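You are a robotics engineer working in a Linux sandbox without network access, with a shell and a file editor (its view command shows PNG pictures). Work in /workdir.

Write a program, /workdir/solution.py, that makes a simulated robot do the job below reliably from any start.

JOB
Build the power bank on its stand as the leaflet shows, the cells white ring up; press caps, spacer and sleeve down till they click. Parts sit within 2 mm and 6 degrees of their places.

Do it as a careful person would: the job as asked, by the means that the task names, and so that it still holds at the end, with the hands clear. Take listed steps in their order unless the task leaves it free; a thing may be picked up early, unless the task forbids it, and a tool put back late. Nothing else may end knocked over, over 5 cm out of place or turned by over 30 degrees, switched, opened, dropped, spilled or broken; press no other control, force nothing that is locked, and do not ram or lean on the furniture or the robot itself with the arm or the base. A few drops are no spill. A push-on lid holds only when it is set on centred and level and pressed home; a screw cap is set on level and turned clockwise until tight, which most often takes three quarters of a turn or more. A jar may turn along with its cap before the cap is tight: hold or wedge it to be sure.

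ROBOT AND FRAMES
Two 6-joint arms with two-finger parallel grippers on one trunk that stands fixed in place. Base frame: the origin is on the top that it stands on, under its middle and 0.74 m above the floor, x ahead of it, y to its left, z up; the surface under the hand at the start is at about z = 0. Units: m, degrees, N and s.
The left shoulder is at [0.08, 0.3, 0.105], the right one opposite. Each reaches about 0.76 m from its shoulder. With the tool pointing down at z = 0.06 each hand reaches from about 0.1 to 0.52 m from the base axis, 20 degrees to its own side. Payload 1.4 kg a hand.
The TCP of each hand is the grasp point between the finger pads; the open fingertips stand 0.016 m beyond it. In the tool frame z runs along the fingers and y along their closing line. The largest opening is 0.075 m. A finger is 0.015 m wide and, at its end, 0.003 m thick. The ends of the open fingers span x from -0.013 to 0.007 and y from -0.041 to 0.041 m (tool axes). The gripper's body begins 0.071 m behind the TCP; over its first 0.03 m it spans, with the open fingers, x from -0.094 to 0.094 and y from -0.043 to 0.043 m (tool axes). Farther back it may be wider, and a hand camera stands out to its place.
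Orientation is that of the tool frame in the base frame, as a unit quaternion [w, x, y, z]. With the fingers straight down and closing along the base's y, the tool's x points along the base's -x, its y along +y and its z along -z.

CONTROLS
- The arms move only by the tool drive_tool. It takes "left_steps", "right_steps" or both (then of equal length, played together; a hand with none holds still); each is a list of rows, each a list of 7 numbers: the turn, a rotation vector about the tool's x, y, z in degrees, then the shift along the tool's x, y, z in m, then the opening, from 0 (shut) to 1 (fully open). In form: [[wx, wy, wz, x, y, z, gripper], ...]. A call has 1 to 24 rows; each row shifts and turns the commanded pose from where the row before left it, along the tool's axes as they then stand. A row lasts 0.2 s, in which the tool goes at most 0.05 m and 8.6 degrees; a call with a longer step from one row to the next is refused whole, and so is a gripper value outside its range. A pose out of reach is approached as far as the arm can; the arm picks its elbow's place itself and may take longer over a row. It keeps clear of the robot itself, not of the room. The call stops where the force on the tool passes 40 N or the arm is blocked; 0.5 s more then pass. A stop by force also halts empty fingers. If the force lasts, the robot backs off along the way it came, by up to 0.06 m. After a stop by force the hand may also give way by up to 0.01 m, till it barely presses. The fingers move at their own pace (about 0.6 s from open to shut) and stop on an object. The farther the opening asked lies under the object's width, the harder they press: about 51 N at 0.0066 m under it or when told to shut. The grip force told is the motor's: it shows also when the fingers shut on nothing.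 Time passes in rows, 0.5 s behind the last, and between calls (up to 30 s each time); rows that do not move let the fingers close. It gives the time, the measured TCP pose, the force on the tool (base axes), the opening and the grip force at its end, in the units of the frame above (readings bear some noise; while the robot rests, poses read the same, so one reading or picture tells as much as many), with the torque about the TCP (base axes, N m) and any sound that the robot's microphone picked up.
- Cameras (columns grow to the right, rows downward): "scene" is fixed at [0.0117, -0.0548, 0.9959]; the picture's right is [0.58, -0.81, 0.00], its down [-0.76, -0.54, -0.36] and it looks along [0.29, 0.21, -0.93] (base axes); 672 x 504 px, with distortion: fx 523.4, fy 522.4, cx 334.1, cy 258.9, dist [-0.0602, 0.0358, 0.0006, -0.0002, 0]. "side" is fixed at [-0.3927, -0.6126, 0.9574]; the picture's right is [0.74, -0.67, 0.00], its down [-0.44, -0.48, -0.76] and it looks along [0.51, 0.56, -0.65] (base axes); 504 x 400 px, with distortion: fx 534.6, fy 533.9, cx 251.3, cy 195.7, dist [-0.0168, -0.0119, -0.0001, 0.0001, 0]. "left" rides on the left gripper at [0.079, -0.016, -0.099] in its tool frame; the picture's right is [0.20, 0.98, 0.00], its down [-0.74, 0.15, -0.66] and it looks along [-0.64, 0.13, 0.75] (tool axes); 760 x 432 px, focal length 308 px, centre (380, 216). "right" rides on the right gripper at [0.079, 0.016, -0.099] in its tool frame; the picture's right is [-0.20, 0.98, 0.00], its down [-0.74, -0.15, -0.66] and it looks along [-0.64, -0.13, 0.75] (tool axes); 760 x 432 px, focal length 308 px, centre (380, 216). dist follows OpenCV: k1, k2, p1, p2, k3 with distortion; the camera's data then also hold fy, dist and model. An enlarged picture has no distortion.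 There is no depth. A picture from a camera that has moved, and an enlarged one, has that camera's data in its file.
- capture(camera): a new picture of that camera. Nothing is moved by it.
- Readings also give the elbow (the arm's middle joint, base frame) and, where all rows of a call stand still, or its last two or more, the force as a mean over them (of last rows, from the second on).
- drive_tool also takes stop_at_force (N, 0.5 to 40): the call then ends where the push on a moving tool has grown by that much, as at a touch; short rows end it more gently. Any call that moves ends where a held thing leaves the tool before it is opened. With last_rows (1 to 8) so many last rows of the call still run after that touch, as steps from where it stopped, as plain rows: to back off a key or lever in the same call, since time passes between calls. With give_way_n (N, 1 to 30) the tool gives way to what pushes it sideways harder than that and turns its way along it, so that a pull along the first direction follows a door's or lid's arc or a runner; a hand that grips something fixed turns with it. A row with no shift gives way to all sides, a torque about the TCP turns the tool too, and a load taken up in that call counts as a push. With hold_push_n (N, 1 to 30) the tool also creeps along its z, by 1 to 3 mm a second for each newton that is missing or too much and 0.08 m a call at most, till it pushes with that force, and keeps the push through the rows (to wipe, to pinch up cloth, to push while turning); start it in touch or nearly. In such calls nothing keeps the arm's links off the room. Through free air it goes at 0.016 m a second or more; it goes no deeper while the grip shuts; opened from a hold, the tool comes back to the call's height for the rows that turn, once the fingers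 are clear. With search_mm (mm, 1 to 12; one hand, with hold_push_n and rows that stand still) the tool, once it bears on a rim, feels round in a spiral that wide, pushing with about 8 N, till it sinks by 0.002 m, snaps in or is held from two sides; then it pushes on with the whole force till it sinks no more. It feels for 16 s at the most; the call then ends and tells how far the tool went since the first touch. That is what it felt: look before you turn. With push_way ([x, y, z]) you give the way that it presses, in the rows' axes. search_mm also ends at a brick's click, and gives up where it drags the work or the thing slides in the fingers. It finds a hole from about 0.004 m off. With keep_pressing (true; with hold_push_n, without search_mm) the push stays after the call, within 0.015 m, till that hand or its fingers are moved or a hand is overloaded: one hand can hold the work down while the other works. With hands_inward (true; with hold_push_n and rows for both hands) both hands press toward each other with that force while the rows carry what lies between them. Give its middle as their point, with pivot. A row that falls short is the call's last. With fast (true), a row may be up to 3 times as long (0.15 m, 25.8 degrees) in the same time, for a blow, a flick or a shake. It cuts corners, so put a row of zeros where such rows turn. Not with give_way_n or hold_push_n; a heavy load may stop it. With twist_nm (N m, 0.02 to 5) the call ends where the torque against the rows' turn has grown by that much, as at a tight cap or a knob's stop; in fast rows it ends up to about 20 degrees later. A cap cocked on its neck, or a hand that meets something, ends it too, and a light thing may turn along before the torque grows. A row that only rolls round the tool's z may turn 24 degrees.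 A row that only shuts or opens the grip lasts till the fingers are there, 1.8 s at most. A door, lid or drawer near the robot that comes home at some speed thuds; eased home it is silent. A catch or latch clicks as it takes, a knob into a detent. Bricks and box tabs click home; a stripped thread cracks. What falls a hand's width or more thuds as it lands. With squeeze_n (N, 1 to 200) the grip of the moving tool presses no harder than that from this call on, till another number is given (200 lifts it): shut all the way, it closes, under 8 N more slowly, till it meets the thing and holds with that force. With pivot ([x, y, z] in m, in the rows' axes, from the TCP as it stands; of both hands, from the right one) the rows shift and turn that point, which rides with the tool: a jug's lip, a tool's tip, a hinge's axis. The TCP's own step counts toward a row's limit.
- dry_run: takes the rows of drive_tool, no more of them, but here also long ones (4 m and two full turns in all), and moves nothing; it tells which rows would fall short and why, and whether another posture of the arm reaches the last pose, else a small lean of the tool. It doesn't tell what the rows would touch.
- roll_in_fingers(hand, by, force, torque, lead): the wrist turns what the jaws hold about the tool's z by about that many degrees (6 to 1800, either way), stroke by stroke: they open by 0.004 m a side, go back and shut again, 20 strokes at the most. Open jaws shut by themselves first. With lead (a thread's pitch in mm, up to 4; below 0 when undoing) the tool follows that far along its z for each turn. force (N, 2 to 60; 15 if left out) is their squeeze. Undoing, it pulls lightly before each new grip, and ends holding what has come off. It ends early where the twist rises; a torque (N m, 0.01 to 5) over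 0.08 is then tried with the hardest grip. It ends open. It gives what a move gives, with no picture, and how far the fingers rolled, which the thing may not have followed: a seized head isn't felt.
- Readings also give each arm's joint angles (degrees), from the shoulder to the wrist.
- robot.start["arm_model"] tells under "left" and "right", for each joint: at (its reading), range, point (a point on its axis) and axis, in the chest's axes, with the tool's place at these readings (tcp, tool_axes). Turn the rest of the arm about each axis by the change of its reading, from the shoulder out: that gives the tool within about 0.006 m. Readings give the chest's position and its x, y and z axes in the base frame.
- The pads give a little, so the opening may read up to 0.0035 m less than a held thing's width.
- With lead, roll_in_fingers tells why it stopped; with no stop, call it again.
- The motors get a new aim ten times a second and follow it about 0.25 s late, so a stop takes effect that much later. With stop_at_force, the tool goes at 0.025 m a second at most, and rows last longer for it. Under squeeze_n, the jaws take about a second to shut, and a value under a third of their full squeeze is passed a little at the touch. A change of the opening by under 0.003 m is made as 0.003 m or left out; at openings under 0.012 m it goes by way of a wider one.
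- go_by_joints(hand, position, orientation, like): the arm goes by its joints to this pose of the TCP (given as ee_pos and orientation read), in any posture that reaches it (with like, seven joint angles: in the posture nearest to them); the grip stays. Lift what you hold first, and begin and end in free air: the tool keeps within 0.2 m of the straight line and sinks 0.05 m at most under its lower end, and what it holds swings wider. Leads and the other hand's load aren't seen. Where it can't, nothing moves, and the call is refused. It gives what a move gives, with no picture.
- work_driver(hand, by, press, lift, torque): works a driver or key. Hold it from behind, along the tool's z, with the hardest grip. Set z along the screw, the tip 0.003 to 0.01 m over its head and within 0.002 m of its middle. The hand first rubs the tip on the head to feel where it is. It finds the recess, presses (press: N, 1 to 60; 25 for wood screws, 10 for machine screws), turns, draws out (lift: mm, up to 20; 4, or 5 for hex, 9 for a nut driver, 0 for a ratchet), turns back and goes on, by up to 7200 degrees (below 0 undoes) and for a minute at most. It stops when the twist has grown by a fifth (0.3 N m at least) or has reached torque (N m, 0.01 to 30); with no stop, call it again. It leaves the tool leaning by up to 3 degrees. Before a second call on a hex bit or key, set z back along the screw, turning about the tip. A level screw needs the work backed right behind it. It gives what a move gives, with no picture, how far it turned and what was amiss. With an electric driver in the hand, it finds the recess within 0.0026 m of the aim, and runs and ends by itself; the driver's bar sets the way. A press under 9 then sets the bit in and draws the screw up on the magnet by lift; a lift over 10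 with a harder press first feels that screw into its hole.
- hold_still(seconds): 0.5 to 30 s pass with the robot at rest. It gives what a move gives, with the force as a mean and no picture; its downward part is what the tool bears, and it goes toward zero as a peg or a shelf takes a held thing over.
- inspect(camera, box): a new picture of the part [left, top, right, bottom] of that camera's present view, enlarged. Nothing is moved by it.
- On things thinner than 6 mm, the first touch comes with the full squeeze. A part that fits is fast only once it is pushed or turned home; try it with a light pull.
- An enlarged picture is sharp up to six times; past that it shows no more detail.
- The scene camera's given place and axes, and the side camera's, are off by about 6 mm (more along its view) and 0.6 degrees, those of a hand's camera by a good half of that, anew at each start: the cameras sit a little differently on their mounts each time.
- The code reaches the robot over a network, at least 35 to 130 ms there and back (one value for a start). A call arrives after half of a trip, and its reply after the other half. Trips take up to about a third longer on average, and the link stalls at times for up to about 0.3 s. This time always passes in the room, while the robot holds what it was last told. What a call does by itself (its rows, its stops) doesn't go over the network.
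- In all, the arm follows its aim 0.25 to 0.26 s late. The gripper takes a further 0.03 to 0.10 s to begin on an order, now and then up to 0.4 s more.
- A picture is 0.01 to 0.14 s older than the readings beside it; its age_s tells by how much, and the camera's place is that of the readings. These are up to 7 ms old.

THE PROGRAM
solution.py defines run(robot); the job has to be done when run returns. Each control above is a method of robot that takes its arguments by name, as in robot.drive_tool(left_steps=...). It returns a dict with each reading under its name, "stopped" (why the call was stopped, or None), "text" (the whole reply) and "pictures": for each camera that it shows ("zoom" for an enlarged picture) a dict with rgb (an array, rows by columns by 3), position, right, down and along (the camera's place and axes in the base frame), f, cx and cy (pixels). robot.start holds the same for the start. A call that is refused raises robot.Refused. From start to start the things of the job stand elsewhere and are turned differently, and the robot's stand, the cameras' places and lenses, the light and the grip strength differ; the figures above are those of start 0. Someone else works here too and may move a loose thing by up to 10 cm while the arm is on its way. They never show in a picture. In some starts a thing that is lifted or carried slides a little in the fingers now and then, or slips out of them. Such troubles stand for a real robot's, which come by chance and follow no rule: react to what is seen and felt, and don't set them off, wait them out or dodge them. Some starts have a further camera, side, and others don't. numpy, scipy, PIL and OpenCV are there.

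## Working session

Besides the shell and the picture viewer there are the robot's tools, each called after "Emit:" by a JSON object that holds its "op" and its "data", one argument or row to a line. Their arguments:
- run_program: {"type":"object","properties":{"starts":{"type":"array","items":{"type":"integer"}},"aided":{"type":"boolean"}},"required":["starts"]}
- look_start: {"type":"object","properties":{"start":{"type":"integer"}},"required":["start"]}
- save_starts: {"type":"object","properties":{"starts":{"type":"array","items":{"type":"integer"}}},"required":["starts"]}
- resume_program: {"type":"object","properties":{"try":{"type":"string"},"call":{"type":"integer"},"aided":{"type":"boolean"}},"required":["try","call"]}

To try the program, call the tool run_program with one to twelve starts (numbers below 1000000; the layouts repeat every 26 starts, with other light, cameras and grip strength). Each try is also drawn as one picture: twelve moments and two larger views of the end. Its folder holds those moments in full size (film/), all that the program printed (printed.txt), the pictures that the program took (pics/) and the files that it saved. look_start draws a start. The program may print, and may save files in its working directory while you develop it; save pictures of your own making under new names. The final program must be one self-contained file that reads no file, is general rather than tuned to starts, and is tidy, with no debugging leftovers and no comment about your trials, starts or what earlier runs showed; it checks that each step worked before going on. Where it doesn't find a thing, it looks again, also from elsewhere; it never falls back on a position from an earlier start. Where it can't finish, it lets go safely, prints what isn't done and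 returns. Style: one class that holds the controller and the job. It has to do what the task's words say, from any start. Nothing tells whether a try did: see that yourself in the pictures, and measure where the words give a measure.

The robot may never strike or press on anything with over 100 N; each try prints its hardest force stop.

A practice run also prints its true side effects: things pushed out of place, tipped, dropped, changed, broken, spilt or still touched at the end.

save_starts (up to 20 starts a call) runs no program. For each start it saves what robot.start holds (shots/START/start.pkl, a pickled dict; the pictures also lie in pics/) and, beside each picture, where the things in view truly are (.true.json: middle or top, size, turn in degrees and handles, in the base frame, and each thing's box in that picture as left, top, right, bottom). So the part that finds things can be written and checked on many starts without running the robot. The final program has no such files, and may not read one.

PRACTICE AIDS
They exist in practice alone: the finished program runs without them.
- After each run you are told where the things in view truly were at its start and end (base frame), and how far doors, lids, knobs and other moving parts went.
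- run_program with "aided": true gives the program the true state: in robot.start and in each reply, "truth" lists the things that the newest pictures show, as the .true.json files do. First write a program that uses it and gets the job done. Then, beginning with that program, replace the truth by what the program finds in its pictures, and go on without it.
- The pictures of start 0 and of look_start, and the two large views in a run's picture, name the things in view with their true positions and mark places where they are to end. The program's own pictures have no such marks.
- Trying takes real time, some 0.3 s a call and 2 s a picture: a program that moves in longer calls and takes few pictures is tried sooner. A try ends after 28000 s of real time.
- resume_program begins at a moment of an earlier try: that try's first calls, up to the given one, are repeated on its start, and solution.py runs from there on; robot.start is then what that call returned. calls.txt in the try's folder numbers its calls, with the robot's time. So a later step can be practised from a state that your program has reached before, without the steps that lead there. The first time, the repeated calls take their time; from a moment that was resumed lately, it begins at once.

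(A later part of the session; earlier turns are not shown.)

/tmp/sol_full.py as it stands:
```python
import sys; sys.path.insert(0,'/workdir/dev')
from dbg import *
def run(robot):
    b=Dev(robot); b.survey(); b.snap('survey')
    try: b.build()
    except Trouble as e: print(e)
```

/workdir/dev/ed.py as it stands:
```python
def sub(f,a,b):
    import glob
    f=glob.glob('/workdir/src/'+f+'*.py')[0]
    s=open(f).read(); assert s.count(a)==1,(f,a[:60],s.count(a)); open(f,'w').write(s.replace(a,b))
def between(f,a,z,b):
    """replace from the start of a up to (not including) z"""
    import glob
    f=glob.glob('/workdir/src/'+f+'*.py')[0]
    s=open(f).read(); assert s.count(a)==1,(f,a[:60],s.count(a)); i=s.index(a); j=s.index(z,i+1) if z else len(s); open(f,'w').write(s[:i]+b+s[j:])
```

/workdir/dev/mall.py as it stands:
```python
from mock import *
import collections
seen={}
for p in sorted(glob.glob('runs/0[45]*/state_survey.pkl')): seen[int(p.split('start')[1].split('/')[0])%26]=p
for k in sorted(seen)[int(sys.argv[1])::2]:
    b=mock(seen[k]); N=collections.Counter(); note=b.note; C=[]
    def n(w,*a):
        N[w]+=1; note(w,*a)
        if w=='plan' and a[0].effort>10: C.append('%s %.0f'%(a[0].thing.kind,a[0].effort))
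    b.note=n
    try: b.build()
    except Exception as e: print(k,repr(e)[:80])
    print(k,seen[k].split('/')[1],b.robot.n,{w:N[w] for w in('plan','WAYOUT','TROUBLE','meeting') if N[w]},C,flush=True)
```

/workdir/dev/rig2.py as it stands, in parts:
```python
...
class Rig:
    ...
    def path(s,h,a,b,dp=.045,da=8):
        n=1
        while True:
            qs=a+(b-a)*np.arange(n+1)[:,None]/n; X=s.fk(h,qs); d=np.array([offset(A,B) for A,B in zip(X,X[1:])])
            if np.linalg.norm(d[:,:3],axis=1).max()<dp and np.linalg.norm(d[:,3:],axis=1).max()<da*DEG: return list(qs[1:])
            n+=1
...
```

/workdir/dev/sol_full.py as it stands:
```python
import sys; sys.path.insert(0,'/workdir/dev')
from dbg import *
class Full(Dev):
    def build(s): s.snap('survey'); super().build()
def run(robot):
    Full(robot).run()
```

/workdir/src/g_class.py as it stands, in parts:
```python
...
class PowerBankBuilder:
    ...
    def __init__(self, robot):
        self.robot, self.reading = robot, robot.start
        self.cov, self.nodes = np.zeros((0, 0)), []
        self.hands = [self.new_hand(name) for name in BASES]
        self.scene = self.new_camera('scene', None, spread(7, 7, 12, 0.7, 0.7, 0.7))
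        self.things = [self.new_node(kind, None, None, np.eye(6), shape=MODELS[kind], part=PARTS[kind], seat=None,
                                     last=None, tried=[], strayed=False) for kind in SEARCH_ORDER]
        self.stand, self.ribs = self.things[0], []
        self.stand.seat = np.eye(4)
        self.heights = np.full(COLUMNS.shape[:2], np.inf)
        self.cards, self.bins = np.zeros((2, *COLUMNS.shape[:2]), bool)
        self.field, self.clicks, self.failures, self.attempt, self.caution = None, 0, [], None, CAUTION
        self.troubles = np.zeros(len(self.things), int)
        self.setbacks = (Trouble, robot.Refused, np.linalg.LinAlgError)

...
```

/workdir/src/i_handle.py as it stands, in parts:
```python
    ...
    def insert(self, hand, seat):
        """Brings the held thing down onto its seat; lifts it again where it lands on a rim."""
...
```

```bash
cd /workdir && cat src/a_geom.py src/b_arm.py src/c_shapes.py src/e_room.py
```

```text
"""Builds the power bank on its stand with two soft, camera-guided arms."""
import itertools
from types import SimpleNamespace as Record

import cv2
import numpy as np
from scipy.linalg import block_diag
from scipy.ndimage import binary_closing, binary_opening, distance_transform_edt, grey_opening, map_coordinates
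from scipy.spatial import ConvexHull
from scipy.spatial.transform import Rotation

MM = 1e-3
DEG = np.pi / 180
EX, EY, EZ = np.eye(3)


# ---------------------------------------------------------------- rigid motions

def rot(v):
    """Rotation matrix of a rotation vector."""
    return cv2.Rodrigues(np.asarray(v, float))[0]


def rotvec(R):
    return Rotation.from_matrix(R).as_rotvec()


def frame(R=None, p=None):
    X = np.eye(4)
    if R is not None:
        X[:3, :3] = R
    if p is not None:
        X[:3, 3] = p
    return X


def shift(x=0.0, y=0.0, z=0.0):
    return frame(p=(x, y, z))


def turn(axis, angle):
    return frame(rot(axis * angle))


def flat(x, y, z, yaw):
    return frame(rot(EZ * yaw), (x, y, z))


def inv(X):
    return frame(X[:3, :3].T, -X[:3, :3].T @ X[:3, 3])


def apply(X, points):
    return np.asarray(points) @ X[:3, :3].T + X[:3, 3]


def nudge(X, d):
    """X shifted by d[:3] and turned by d[3:], both along its own axes."""
    return X @ frame(rot(d[3:]), d[:3])


def offset(A, B):
    """The d for which nudge(A, d) is B."""
    D = inv(A) @ B
    return np.r_[D[:3, 3], rotvec(D[:3, :3])]


def adjoint(X):
    """Carries a small shift and turn from the axes of X to those that X is given in."""
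    R, p = X[:3, :3], X[:3, 3]
    return np.block([[R, np.cross(p, R.T).T], [np.zeros((3, 3)), R]])


def spread(*sigma):
    """Covariance of a pose from three shifts in mm and three turns in degrees."""
    return np.diag(np.multiply(sigma, [MM] * 3 + [DEG] * 3) ** 2)


def yaw_of(X):
    return np.arctan2(X[1, 0], X[0, 0])


def tilt_of(X):
    return np.arccos(np.clip(X[2, 2], -1, 1))


def unit(v):
    return v / np.maximum(np.linalg.norm(v, axis=-1, keepdims=True), 1e-12)


# ---------------------------------------------------------------- shapes (given in mm)

def rounded(length, width, radius, z, x=0.0, y=0.0, steps=4):
    """Level outline of a rectangle with rounded corners."""
    points = []
    for k, (sx, sy) in enumerate(((1, 1), (-1, 1), (-1, -1), (1, -1))):
        a = (k + np.linspace(0, 1, steps + 1)) * np.pi / 2
        points.append(np.c_[x + sx * (length / 2 - radius) + radius * np.cos(a),
                            y + sy * (width / 2 - radius) + radius * np.sin(a), np.full(len(a), z)])
    return np.vstack(points) * MM


def disc(radius, z, x=0.0, y=0.0, steps=20, phase=0.0):
    a = (np.arange(steps) + phase) * 2 * np.pi / steps
    return np.c_[x + radius * np.cos(a), y + radius * np.sin(a), np.full(steps, z)] * MM


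def slab(length, width, radius, z0, z1, bevel=0.0, x=0.0, y=0.0, steps=4):
    """Corner points of an upright prism whose upper and lower edges are bevelled."""
    rings = [(0, z0 + bevel), (0, z1 - bevel)]
    if bevel:
        rings += [(0.3 * bevel, z0 + 0.3 * bevel), (0.3 * bevel, z1 - 0.3 * bevel), (bevel, z0), (bevel, z1)]
    return np.vstack([rounded(length - 2 * d, width - 2 * d, max(radius - d, 0.01), z, x, y, steps)
                      for d, z in rings])


def planes(points):
    """Bounding planes (outward normal, offset) of the convex hull of the points."""
    return np.unique(ConvexHull(points).equations.round(5), axis=0)


def hidden(eye, points, bounds, margin):
    """Which points lie behind or in a convex body, grown by the margin, as seen from the eye."""
    start = bounds[:, :3] @ eye + bounds[:, 3] - margin
    rate = (points - eye) @ bounds[:, :3].T
    t = -start / np.where(np.abs(rate) < 1e-12, 1e-12, rate)
    enter = np.where(rate < 0, t, 0).max(axis=1)
    leave = np.where(rate >= 0, t, 1).min(axis=1)
    return enter < np.minimum(leave, 1)


# ---------------------------------------------------------------- the arms

UPPER_ARM, FOREARM, WRIST_LINK = 0.264, np.array([0.245, 0.0, 0.06]), 0.074
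SHOULDER = np.array([0.02, 0.0, 0.1051])
WRIST_TO_TCP, WRIST_MOTOR = np.array([0.044, 0.0, 0.1662]), np.array([0.0, 0.0, 0.05])
TOOL_AT_ZERO = np.array([[0.0, 0.0, 1.0], [0.0, 1.0, 0.0], [-1.0, 0.0, 0.0]])
BASES = {'left': np.array([0.06, 0.3, 0.0]), 'right': np.array([0.06, -0.3, 0.0])}
OPEN = 0.075
LIMITS = np.array([[-145, -86, -84, -87, -86, -116], [145, 115, 82, 87, 86, 116]]) * DEG
STRETCHED = np.array([-180, -180, -58, -180, -180, -180]) * DEG


def about(axis, angle):
    """Rotation matrices about the x (0), y (1) or z (2) axis for an array of angles."""
    R = np.zeros(np.shape(angle) + (3, 3))
    i, j = (axis + 1) % 3, (axis + 2) % 3
    R[..., axis, axis] = 1
    R[..., i, i] = R[..., j, j] = np.cos(angle)
    R[..., j, i] = np.sin(angle)
    R[..., i, j] = -R[..., j, i]
    return R


def chain(base, q):
    """Tool poses and the shoulder, elbow, forearm end, wrist and wrist motor points for arrays of joint angles."""
    q = np.asarray(q)
    R = about(2, q[..., 0])
    joints = [base + R @ SHOULDER]
    for k, link in ((1, EZ * UPPER_ARM), (2, FOREARM), (3, EX * WRIST_LINK)):
        R = R @ about(1, q[..., k])
        joints.append(joints[-1] + R @ link)
    joints.append(joints[-1] + R @ WRIST_MOTOR)
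    R = R @ about(2, q[..., 4]) @ about(0, q[..., 5]) @ TOOL_AT_ZERO
    X = np.zeros(q.shape[:-1] + (4, 4))
    X[..., :3, :3], X[..., :3, 3], X[..., 3, 3] = R, joints[3] + R @ WRIST_TO_TCP, 1
    return X, np.stack(joints, -2)


def forward(base, q):
    return chain(base, q)[0]


def inverse(base, X):
    """Joint angles (elbow up) for arrays of tool poses; NaN where the arm is too short."""
    R = X[..., :3, :3]
    w = X[..., :3, 3] - R @ WRIST_TO_TCP - base
    q1 = np.arctan2(w[..., 1], w[..., 0])
    M = about(2, -q1) @ R @ TOOL_AT_ZERO.T
    pitch = np.arctan2(-M[..., 2, 0], M[..., 0, 0])
    a = np.hypot(w[..., 0], w[..., 1]) - WRIST_LINK * np.cos(pitch) - SHOULDER[0]
    b = w[..., 2] + WRIST_LINK * np.sin(pitch) - SHOULDER[2]
    fore = np.linalg.norm(FOREARM)
    c = (a * a + b * b - UPPER_ARM ** 2 - fore ** 2) / (2 * UPPER_ARM * fore)
    bend = np.arccos(np.where(np.abs(c) < 0.98, c, np.nan))
    q2 = np.arctan2(a, b) - np.arctan2(fore * np.sin(bend), UPPER_ARM + fore * np.cos(bend))
    q3 = bend - np.arctan2(FOREARM[0], FOREARM[2])
    return np.stack([q1, q2, q3, pitch - q2 - q3, np.arcsin(np.clip(M[..., 1, 0], -1, 1)),
                     np.arctan2(-M[..., 1, 2], M[..., 1, 1])], -1)


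def slack(q):
    """Distance of the joint angles from their nearest limit; negative where they are out of reach."""
    return np.nan_to_num(np.minimum(q - LIMITS[0], LIMITS[1] - q).min(-1), nan=-1.0)


def steps(base, path):
    """The tool's shifts and turns from each posture to the next."""
    X = forward(base, path)
    return np.array([offset(A, B) for A, B in zip(X, X[1:])])


def strides(base, path):
    """The lengths of those shifts and turns, as shares of a comfortable row."""
    return np.linalg.norm(steps(base, path).reshape(-1, 2, 3), axis=2) / [0.045, 8 * DEG]


def jacobian(base, q):
    """Motion of the tool along and about its own axes for each joint."""
    X = forward(base, np.vstack([q, q + 1e-5 * np.eye(6)]))
    return np.array([offset(X[0], Y) for Y in X[1:]]).T / 1e-5


# ---------------------------------------------------------------- the parts

def model(bodies, loops=(), plain=False):
    """A thing as convex bodies and level loops on the first of them. Each comes with the colour
    weights under which its inside is brighter than its surroundings (None: its outline is unused).
    The bodies of a plain thing don't show against each other."""
    corners = np.vstack([points for points, _ in bodies])
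    rounding = (corners.max(0)[:2].sum() - corners[:, :2].sum(1).max()) / (2 - np.sqrt(2))
    return Record(bodies=bodies, loops=loops, plain=plain, bounds=[planes(points) for points, _ in bodies],
                  corners=corners[ConvexHull(corners).vertices], low=corners.min(0), high=corners.max(0),
                  middle=(corners.min(0) + corners.max(0)) / 2, rounding=rounding)


def jaws(width):
    """Both fingers and the gripper's body in the tool's axes."""
    tip = [(5.8, 0, 16), (-4.6, 0, 16), (7, 1.7, 15.4), (6.8, 2.73, 15), (-4.6, 2, 15.4),
           (5, 0, -3), (-21.3, 0, -3), (6.8, 5.9, -3), (-19, 4, -3)]
    root = [(7.5, 0, -2), (-21, 0, -2), (7.5, 6.5, -2), (-21, 6.5, -2), (-55, 0, -32),
            (7.5, 0, -57), (-95, 0, -45), (-95, 30, -45), (7.5, 31, -45), (7.5, 31, -57)]
    return model([((np.array(points) * MM + EY * (width / 2 + 0.18 * MM)) * [1, side, 1], weights)
                  for points, weights in ((tip, DARK), (root, None)) for side in (1, -1)] +
                 [(slab(104, 90, 1, -80, -56, x=-43, steps=1), None)])


def board(port_weights):
    return model([(slab(101.8, 18.5, 5.8, 0, 1.6), (-1, 0.7, -0.2))] +
                 [(slab(14.2, 6.6, 0.3, 1.6, 10.2, 0, x, steps=1), port_weights) for x in PORTS],
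                 [(disc(1.85, 1.6, x), (1, -0.6, 0)) for x in PINS] +
                 [(rounded(12.6, 5, 0.1, 10.2, x, steps=1), DARK) for x in PORTS])


DARK, LIGHT = (-0.25, -0.45, -0.3), (0.7, -0.1, 0.4)
ROW = np.arange(-2, 3) * 21.0
PINS, PORTS = (-47.0, 47.0), (-26.0, 26.0)
MODELS = {
    'stand': model([(slab(150.1, 80.1, 5.4, 13.4, 13.8), (-0.1, -0.9, 1))],
                   [(rounded(121, 37.4, 16.4, 17), (0.5, 0.5, 0)), (rounded(114.8, 30.8, 13.1, 16.5), (-0.5, -0.5, 0))]),
    'holder': model([(slab(167.4, 43, 3, 0, 16), DARK)], [(disc(11, 16, x, steps=8, phase=0.5), DARK) for x in ROW * 32 / 21]),
    'foot cap': model([(np.vstack([slab(113.4, 29.4, 12.6, 0, 4.5, 0.6), slab(109.6, 26, 11, 5, 9.8, 0.3)]),
                        (-0.4, -0.4, -0.2))]),
    'plate': model([(slab(105.2, 21.4, 8.8, 0, 1.2), (1, -0.6, -0.4))] +
                   [(np.vstack([disc(5.8, 1.2, x), disc(5.2, 3, x)]), (-0.9, 0.1, 0.8)) for x in ROW]),
    'spacer': model([(slab(106.2, 22.2, 8.9, 0, 22, 0.25, steps=3), LIGHT)],
                    [(disc(9.8, 22, x, steps=12, phase=0.5), DARK) for x in ROW]),
    'cell': model([(np.vstack([disc(8.7, 0), disc(9.2, 0.5), disc(9.2, 63.4), disc(8.9, 63.8)]), (0.5, -1, 0.6)),
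                   (np.vstack([disc(4.1, 64), disc(4.1, 65)]), None)], [(disc(7.33, 64.2), (0, 1, 0))]),
    'bridge': model([(slab(109.6, 25.4, 10.7, 0, 10.3, 1), (1, -1, 0))],
                    [(rounded(6.2, 12.2, 1, 10.4, x), (0, 0.5, 0.5)) for x in ROW]),
    'board': board(None),
    'sleeve': model([(slab(113.4, 29.4, 12.6, 0, 86), (-0.4, -0.6, 1))] +
                    [(slab(60.4, 0.1, 0.01, 35.7, 54, y=y, steps=1), (0.6, 0, -0.6)) for y in (-14.65, 14.65)],
                    [(rounded(111, 27, 11.4, z), (0.3, 0, -1)) for z in (0, 86)]),
    'top cap': model([(slab(113.4, 29.4, 12.6, 3.2, 7, 0.45), (1, -0.6, 0.2)), (slab(109.6, 26, 11, 0, 3.2), None)],
                     [(rounded(15.4, 7.4, 0.1, z, x, steps=1), DARK) for x in PORTS for z in (0, 7)] +
                     [(disc(4.5, 7.5), DARK), (rounded(109.6, 26, 11, 0), LIGHT)]),
    'dust cap': model([(slab(20, 12, 2.6, 5, 9, 0.4), (1, -0.4, -0.6)), (slab(13.7, 6, 0.5, 0, 5), (1, -0.4, -0.6))],
                      plain=True),
}
FALLEN_MODELS = {**MODELS, 'board': board(LIGHT)}  # the walls of the ports are only bright when they face up
CARD_HEIGHT, RIB = 5 * MM, model([(slab(82, 12, 0.1, 5, 13, steps=1), None)])


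# ---------------------------------------------------------------- the room

GRID = 6 * MM
LEVELS = np.arange(0, 0.34, 0.01)
COLUMNS = np.stack(np.meshgrid(*(np.arange(a, b, GRID) for a, b in BENCH.T), indexing='ij'), -1)
FEET = np.dstack([COLUMNS, np.zeros(COLUMNS.shape[:2])])
FIXTURES = [(shift(), 0.05, 0.03), (shift(), 0.025, 1.0)] + [(frame(p=base), 0.04, 0.15) for base in BASES.values()]
BASE_BOX, UPPER_ARM_RADIUS, POLE_CONE = np.array([0.041, 0.116, 0.057]), 0.053, (0.068, 0.36)
ARM_BALLS = np.array([(0.45, 0.55, 0, 0, 0, 0.04), (0, 1, 0, 0, 0, 0.05), (0, 0.75, 0.25, 0, 0, 0.04), (0, 0.5, 0.5, 0, 0, 0.04),
                      (0, 0.25, 0.75, 0, 0, 0.04), (0, 0, 1, 0, 0, 0.045), (0, 0, 0, 0, 1, 0.048)])
ROUGH_HAND = np.array([(0, 0, -10, 45, 0), (-15, 0, -60, 55, 0), (-65, 0, -60, 55, 0), (65, 0, -95, 35, 0),
                       (-44, 0, -125, 35, 0), (-44, 0, -185, 42, 0)]) * MM
HAND_CORNERS = np.array([(x, y, z) for x, w, z in ((97, 25, -88), (-95, 45, -45), (7, 45, -55), (-80, 20, -200))
                         for y in (-w, w)]) * MM


def free_heights(view, eye, ground):
    """For each column of the bench, the lowest level through which the view sees bare ground."""
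    to_camera = inv(eye)
    feet = apply(to_camera, FEET).astype(np.float32)
    heights = np.full(COLUMNS.shape[:2], np.inf)
    for z in LEVELS[LEVELS < eye[2, 3] - 0.03][::-1]:
        heights[lookup(view, ground, feet + (z * to_camera[:3, 2]).astype(np.float32))] = z
    return heights


def solid(mask):
    """The broad patches of a mask of the bench, each filled to its convex hull."""
    mask = binary_opening(binary_closing(mask, np.ones((7, 7))), np.ones((7, 7))).astype(np.uint8)
    for contour in cv2.findContours(mask, cv2.RETR_EXTERNAL, cv2.CHAIN_APPROX_SIMPLE)[0]:
        cv2.fillConvexPoly(mask, cv2.convexHull(contour), 1)
    return mask > 0


def distance_field(heights, bins):
    """Distances to whatever stands on the bench. What no view looks through is taken to lean back
    like the leaflets, unless it is a bin or the table shows behind it; a row in which no table shows is a wall."""
    heights = heights.copy()
    x, y = COLUMNS[..., 0], COLUMNS[..., 1]
    bare = heights == 0
    far_edge = np.where(bare, x, -np.inf).max(0)
    behind = np.maximum(x - np.maximum(grey_opening(far_edge, 25), 0.42), 0)
    heights = np.minimum(heights, np.maximum(0.03 + 2.2 * behind, np.where(x < 0.4, 0.06, 0.13 * (x < far_edge))))
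    heights[bins] = 0.13
    heights[(x < 0) | (np.min([np.hypot(*(COLUMNS - X[:2, 3]).T).T for X, _, _ in FIXTURES], 0) < 0.1)] = 0
    heights[y > y[:, bare.sum(0) > 10].max() - GRID] = np.inf
    across = np.stack([cv2.distanceTransform((heights <= z).astype(np.uint8), cv2.DIST_L2, 5) for z in LEVELS], -1)
    across = np.minimum(across, 100) * GRID
    return np.stack([np.hypot(across, np.maximum(z - LEVELS - 0.005, 0)).min(-1) for z in LEVELS], -1) - np.maximum(
        heights[..., None].clip(0, 1) - LEVELS, 0) / 3


def room_distance(field, points):
    where = np.concatenate([(points[..., :2] - BENCH[0]) / GRID, points[..., 2:] / LEVELS[1]], -1)
    return map_coordinates(field, np.moveaxis(where, -1, 0), order=1, mode='nearest')


def prism_distance(X, high, radius, points):
    """Signed distance of points from an upright prism with rounded corners that stands with its middle at pose X."""
    p = apply(inv(X), points)
    a, b = np.abs(p[..., 0]) - high[0] + radius, np.abs(p[..., 1]) - high[1] + radius
    side = np.hypot(np.maximum(a, 0), np.maximum(b, 0)) + np.minimum(np.maximum(a, b), 0) - radius
    up = np.abs(p[..., 2] - high[2] / 2) - high[2] / 2
    return np.hypot(np.maximum(side, 0), np.maximum(up, 0)) + np.minimum(np.maximum(side, up), 0)


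def hand_balls(hand, width):
    """Balls (x, y, z, radius, room to spare) that cover the gripper and the way of its closing fingers, in the tool's axes."""
    finger = np.array([(x, y, z, r, spare) for xs, y, z, r, spare in (
        ((-3, 4), 1.4, 14.5, 1.5, 0), ((-11, -3, 5), 2, 6, 2, 0), ((-18, -7, 4), 3, -3, 3, 0),
        ((-29, -14, 1), 6, -16, 6, 1), ((-45, -24, -3), 11, -32, 11, 3), ((-80, -45, -8), 14, -50, 14, 4)) for x in xs]) * MM
    body = [(x, y, -64, 18, 5) for x in (-77, -44, -11) for y in (-27, 0, 27)]
    body += [(-29, 0, -16, 6, 1), (-45, 0, -32, 11, 3), (-80, 0, -50, 14, 4),
             (79, -16 * np.sign(hand.base[1]), -99, 20, 5), (50, 0, -90, 16, 5), (20, 0, -85, 16, 5),
             (-44, 0, -100, 30, 6), (-44, 0, -135, 30, 6), (-44, 0, -166, 36, 8), (-44, 0, -200, 36, 8)]
    finger[:, 1] += width / 2
    return np.vstack([finger, finger * [1, -1, 1, 1, 1], np.array(body) * MM])


def placed(X, balls):
    """The centres of the balls for arrays of tool poses."""
    return balls[:, :3] @ np.swapaxes(X[..., :3, :3], -1, -2) + X[..., None, :3, 3]


def mount_distance(points):
    """Signed distance of points from the zones round the arms' bases and the pole that the robot keeps its hands out of."""
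    over = np.array([np.abs(points - base) - BASE_BOX for base in BASES.values()])
    boxes = np.linalg.norm(np.maximum(over, 0), axis=-1) + np.minimum(over.max(-1), 0)
    return np.minimum(boxes.min(0), np.hypot(points[..., 0], points[..., 1]) - POLE_CONE[0] + POLE_CONE[1] * points[..., 2])


def body_room(hand, q):
    """How far the commanded postures keep the open hand from where the robot stops it for its own body's sake."""
    balls = hand_balls(hand, OPEN)
    X, joints = chain(hand.base, q)
    p, shoulder, arm = placed(X, balls), joints[..., :1, :], joints[..., 1:2, :] - joints[..., :1, :]
    along = np.clip(np.sum((p - shoulder) * arm, -1, keepdims=True) / UPPER_ARM ** 2, 0, 1)
    gap = np.linalg.norm(p - shoulder - along * arm, axis=-1) - UPPER_ARM_RADIUS
    return (np.minimum(gap, mount_distance(p)) - balls[:, 3]).min(-1)


def load_balls(X, shape):
    """Balls on the surface of a held thing."""
    counts = np.ceil((shape.high - shape.low) / 0.028).astype(int) + 1
    r = 2 * MM
    points = list(itertools.product(*(np.linspace(a + r, b - r, n) for a, b, n in zip(shape.low, shape.high, counts))))
    return np.c_[apply(X, points), np.full(len(points), r), np.zeros(len(points))]


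def arm_balls(base, q, carried):
    """Centres, radii and wanted spare room of the balls that the tool carries and of those on the arm."""
    X, joints = chain(base, q)
    return (np.concatenate([placed(X, carried), ARM_BALLS[:, :5] @ joints], -2), np.r_[carried[:, 3], ARM_BALLS[:, 5]],
            np.r_[carried[:, 4], np.full(len(ARM_BALLS), 0.01)])
```

```bash
cd /workdir && export OMP_NUM_THREADS=1 && cat > /tmp/e1.py <<'EOF'
import sys; sys.path.insert(0,'/workdir/dev')
from ed import *
sub('g',"(Trouble, robot.Refused, np.linalg.LinAlgError)","(Trouble, robot.Refused, ValueError)")
EOF
python3 /tmp/e1.py; (timeout 500 python3 dev/mall.py 0 > /tmp/m0.txt 2>&1 & timeout 500 python3 dev/mall.py 1 > /tmp/m1.txt 2>&1; wait); cut -c1-200 /tmp/m0.txt /tmp/m1.txt | tail -40; cp dev/sol_full.py solution.py; du -sh runs; df -h . | tail -1
```

```text
0 056_start104 307 {'plan': 15} ['bridge 11']
2 056_start106 379 {'plan': 16} []
4 054_start82 321 {'plan': 15} []
6 056_start110 338 {'plan': 14} []
8 056_start112 319 {'plan': 14} []
10 054_start88 301 {'plan': 14} []
12 054_start90 317 {'plan': 14} []
14 054_start92 331 {'plan': 15} []
16 055_start94 312 {'plan': 14} []
18 058_start122 351 {'plan': 15} []
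20 055_start98 316 {'plan': 14} []
cell: the cell does not go in
22 AttributeError("'Fake' object has no attribute 'capture'")
22 056_start126 193 {'plan': 8, 'TROUBLE': 1} []
24 055_start102 338 {'plan': 16} []
1 056_start105 333 {'plan': 14} []
3 058_start107 295 {'plan': 14} []
5 AttributeError("'Fake' object has no attribute 'capture'")
5 056_start135 298 {'plan': 14, 'WAYOUT': 1} ['dust cap 30']
7 054_start85 304 {'plan': 15} []
9 054_start87 342 {'plan': 14} []
11 054_start89 322 {'plan': 14} []
13 054_start91 334 {'plan': 14} []
15 057_start119 311 {'plan': 14} []
17 056_start121 319 {'plan': 14} []
19 055_start97 289 {'plan': 14} []
21 057_start125 316 {'plan': 15} []
23 055_start101 326 {'plan': 16} []
25 056_start129 337 {'plan': 15} []
8.9G	runs
/dev/vda        252G   11G   71G  14% /
```

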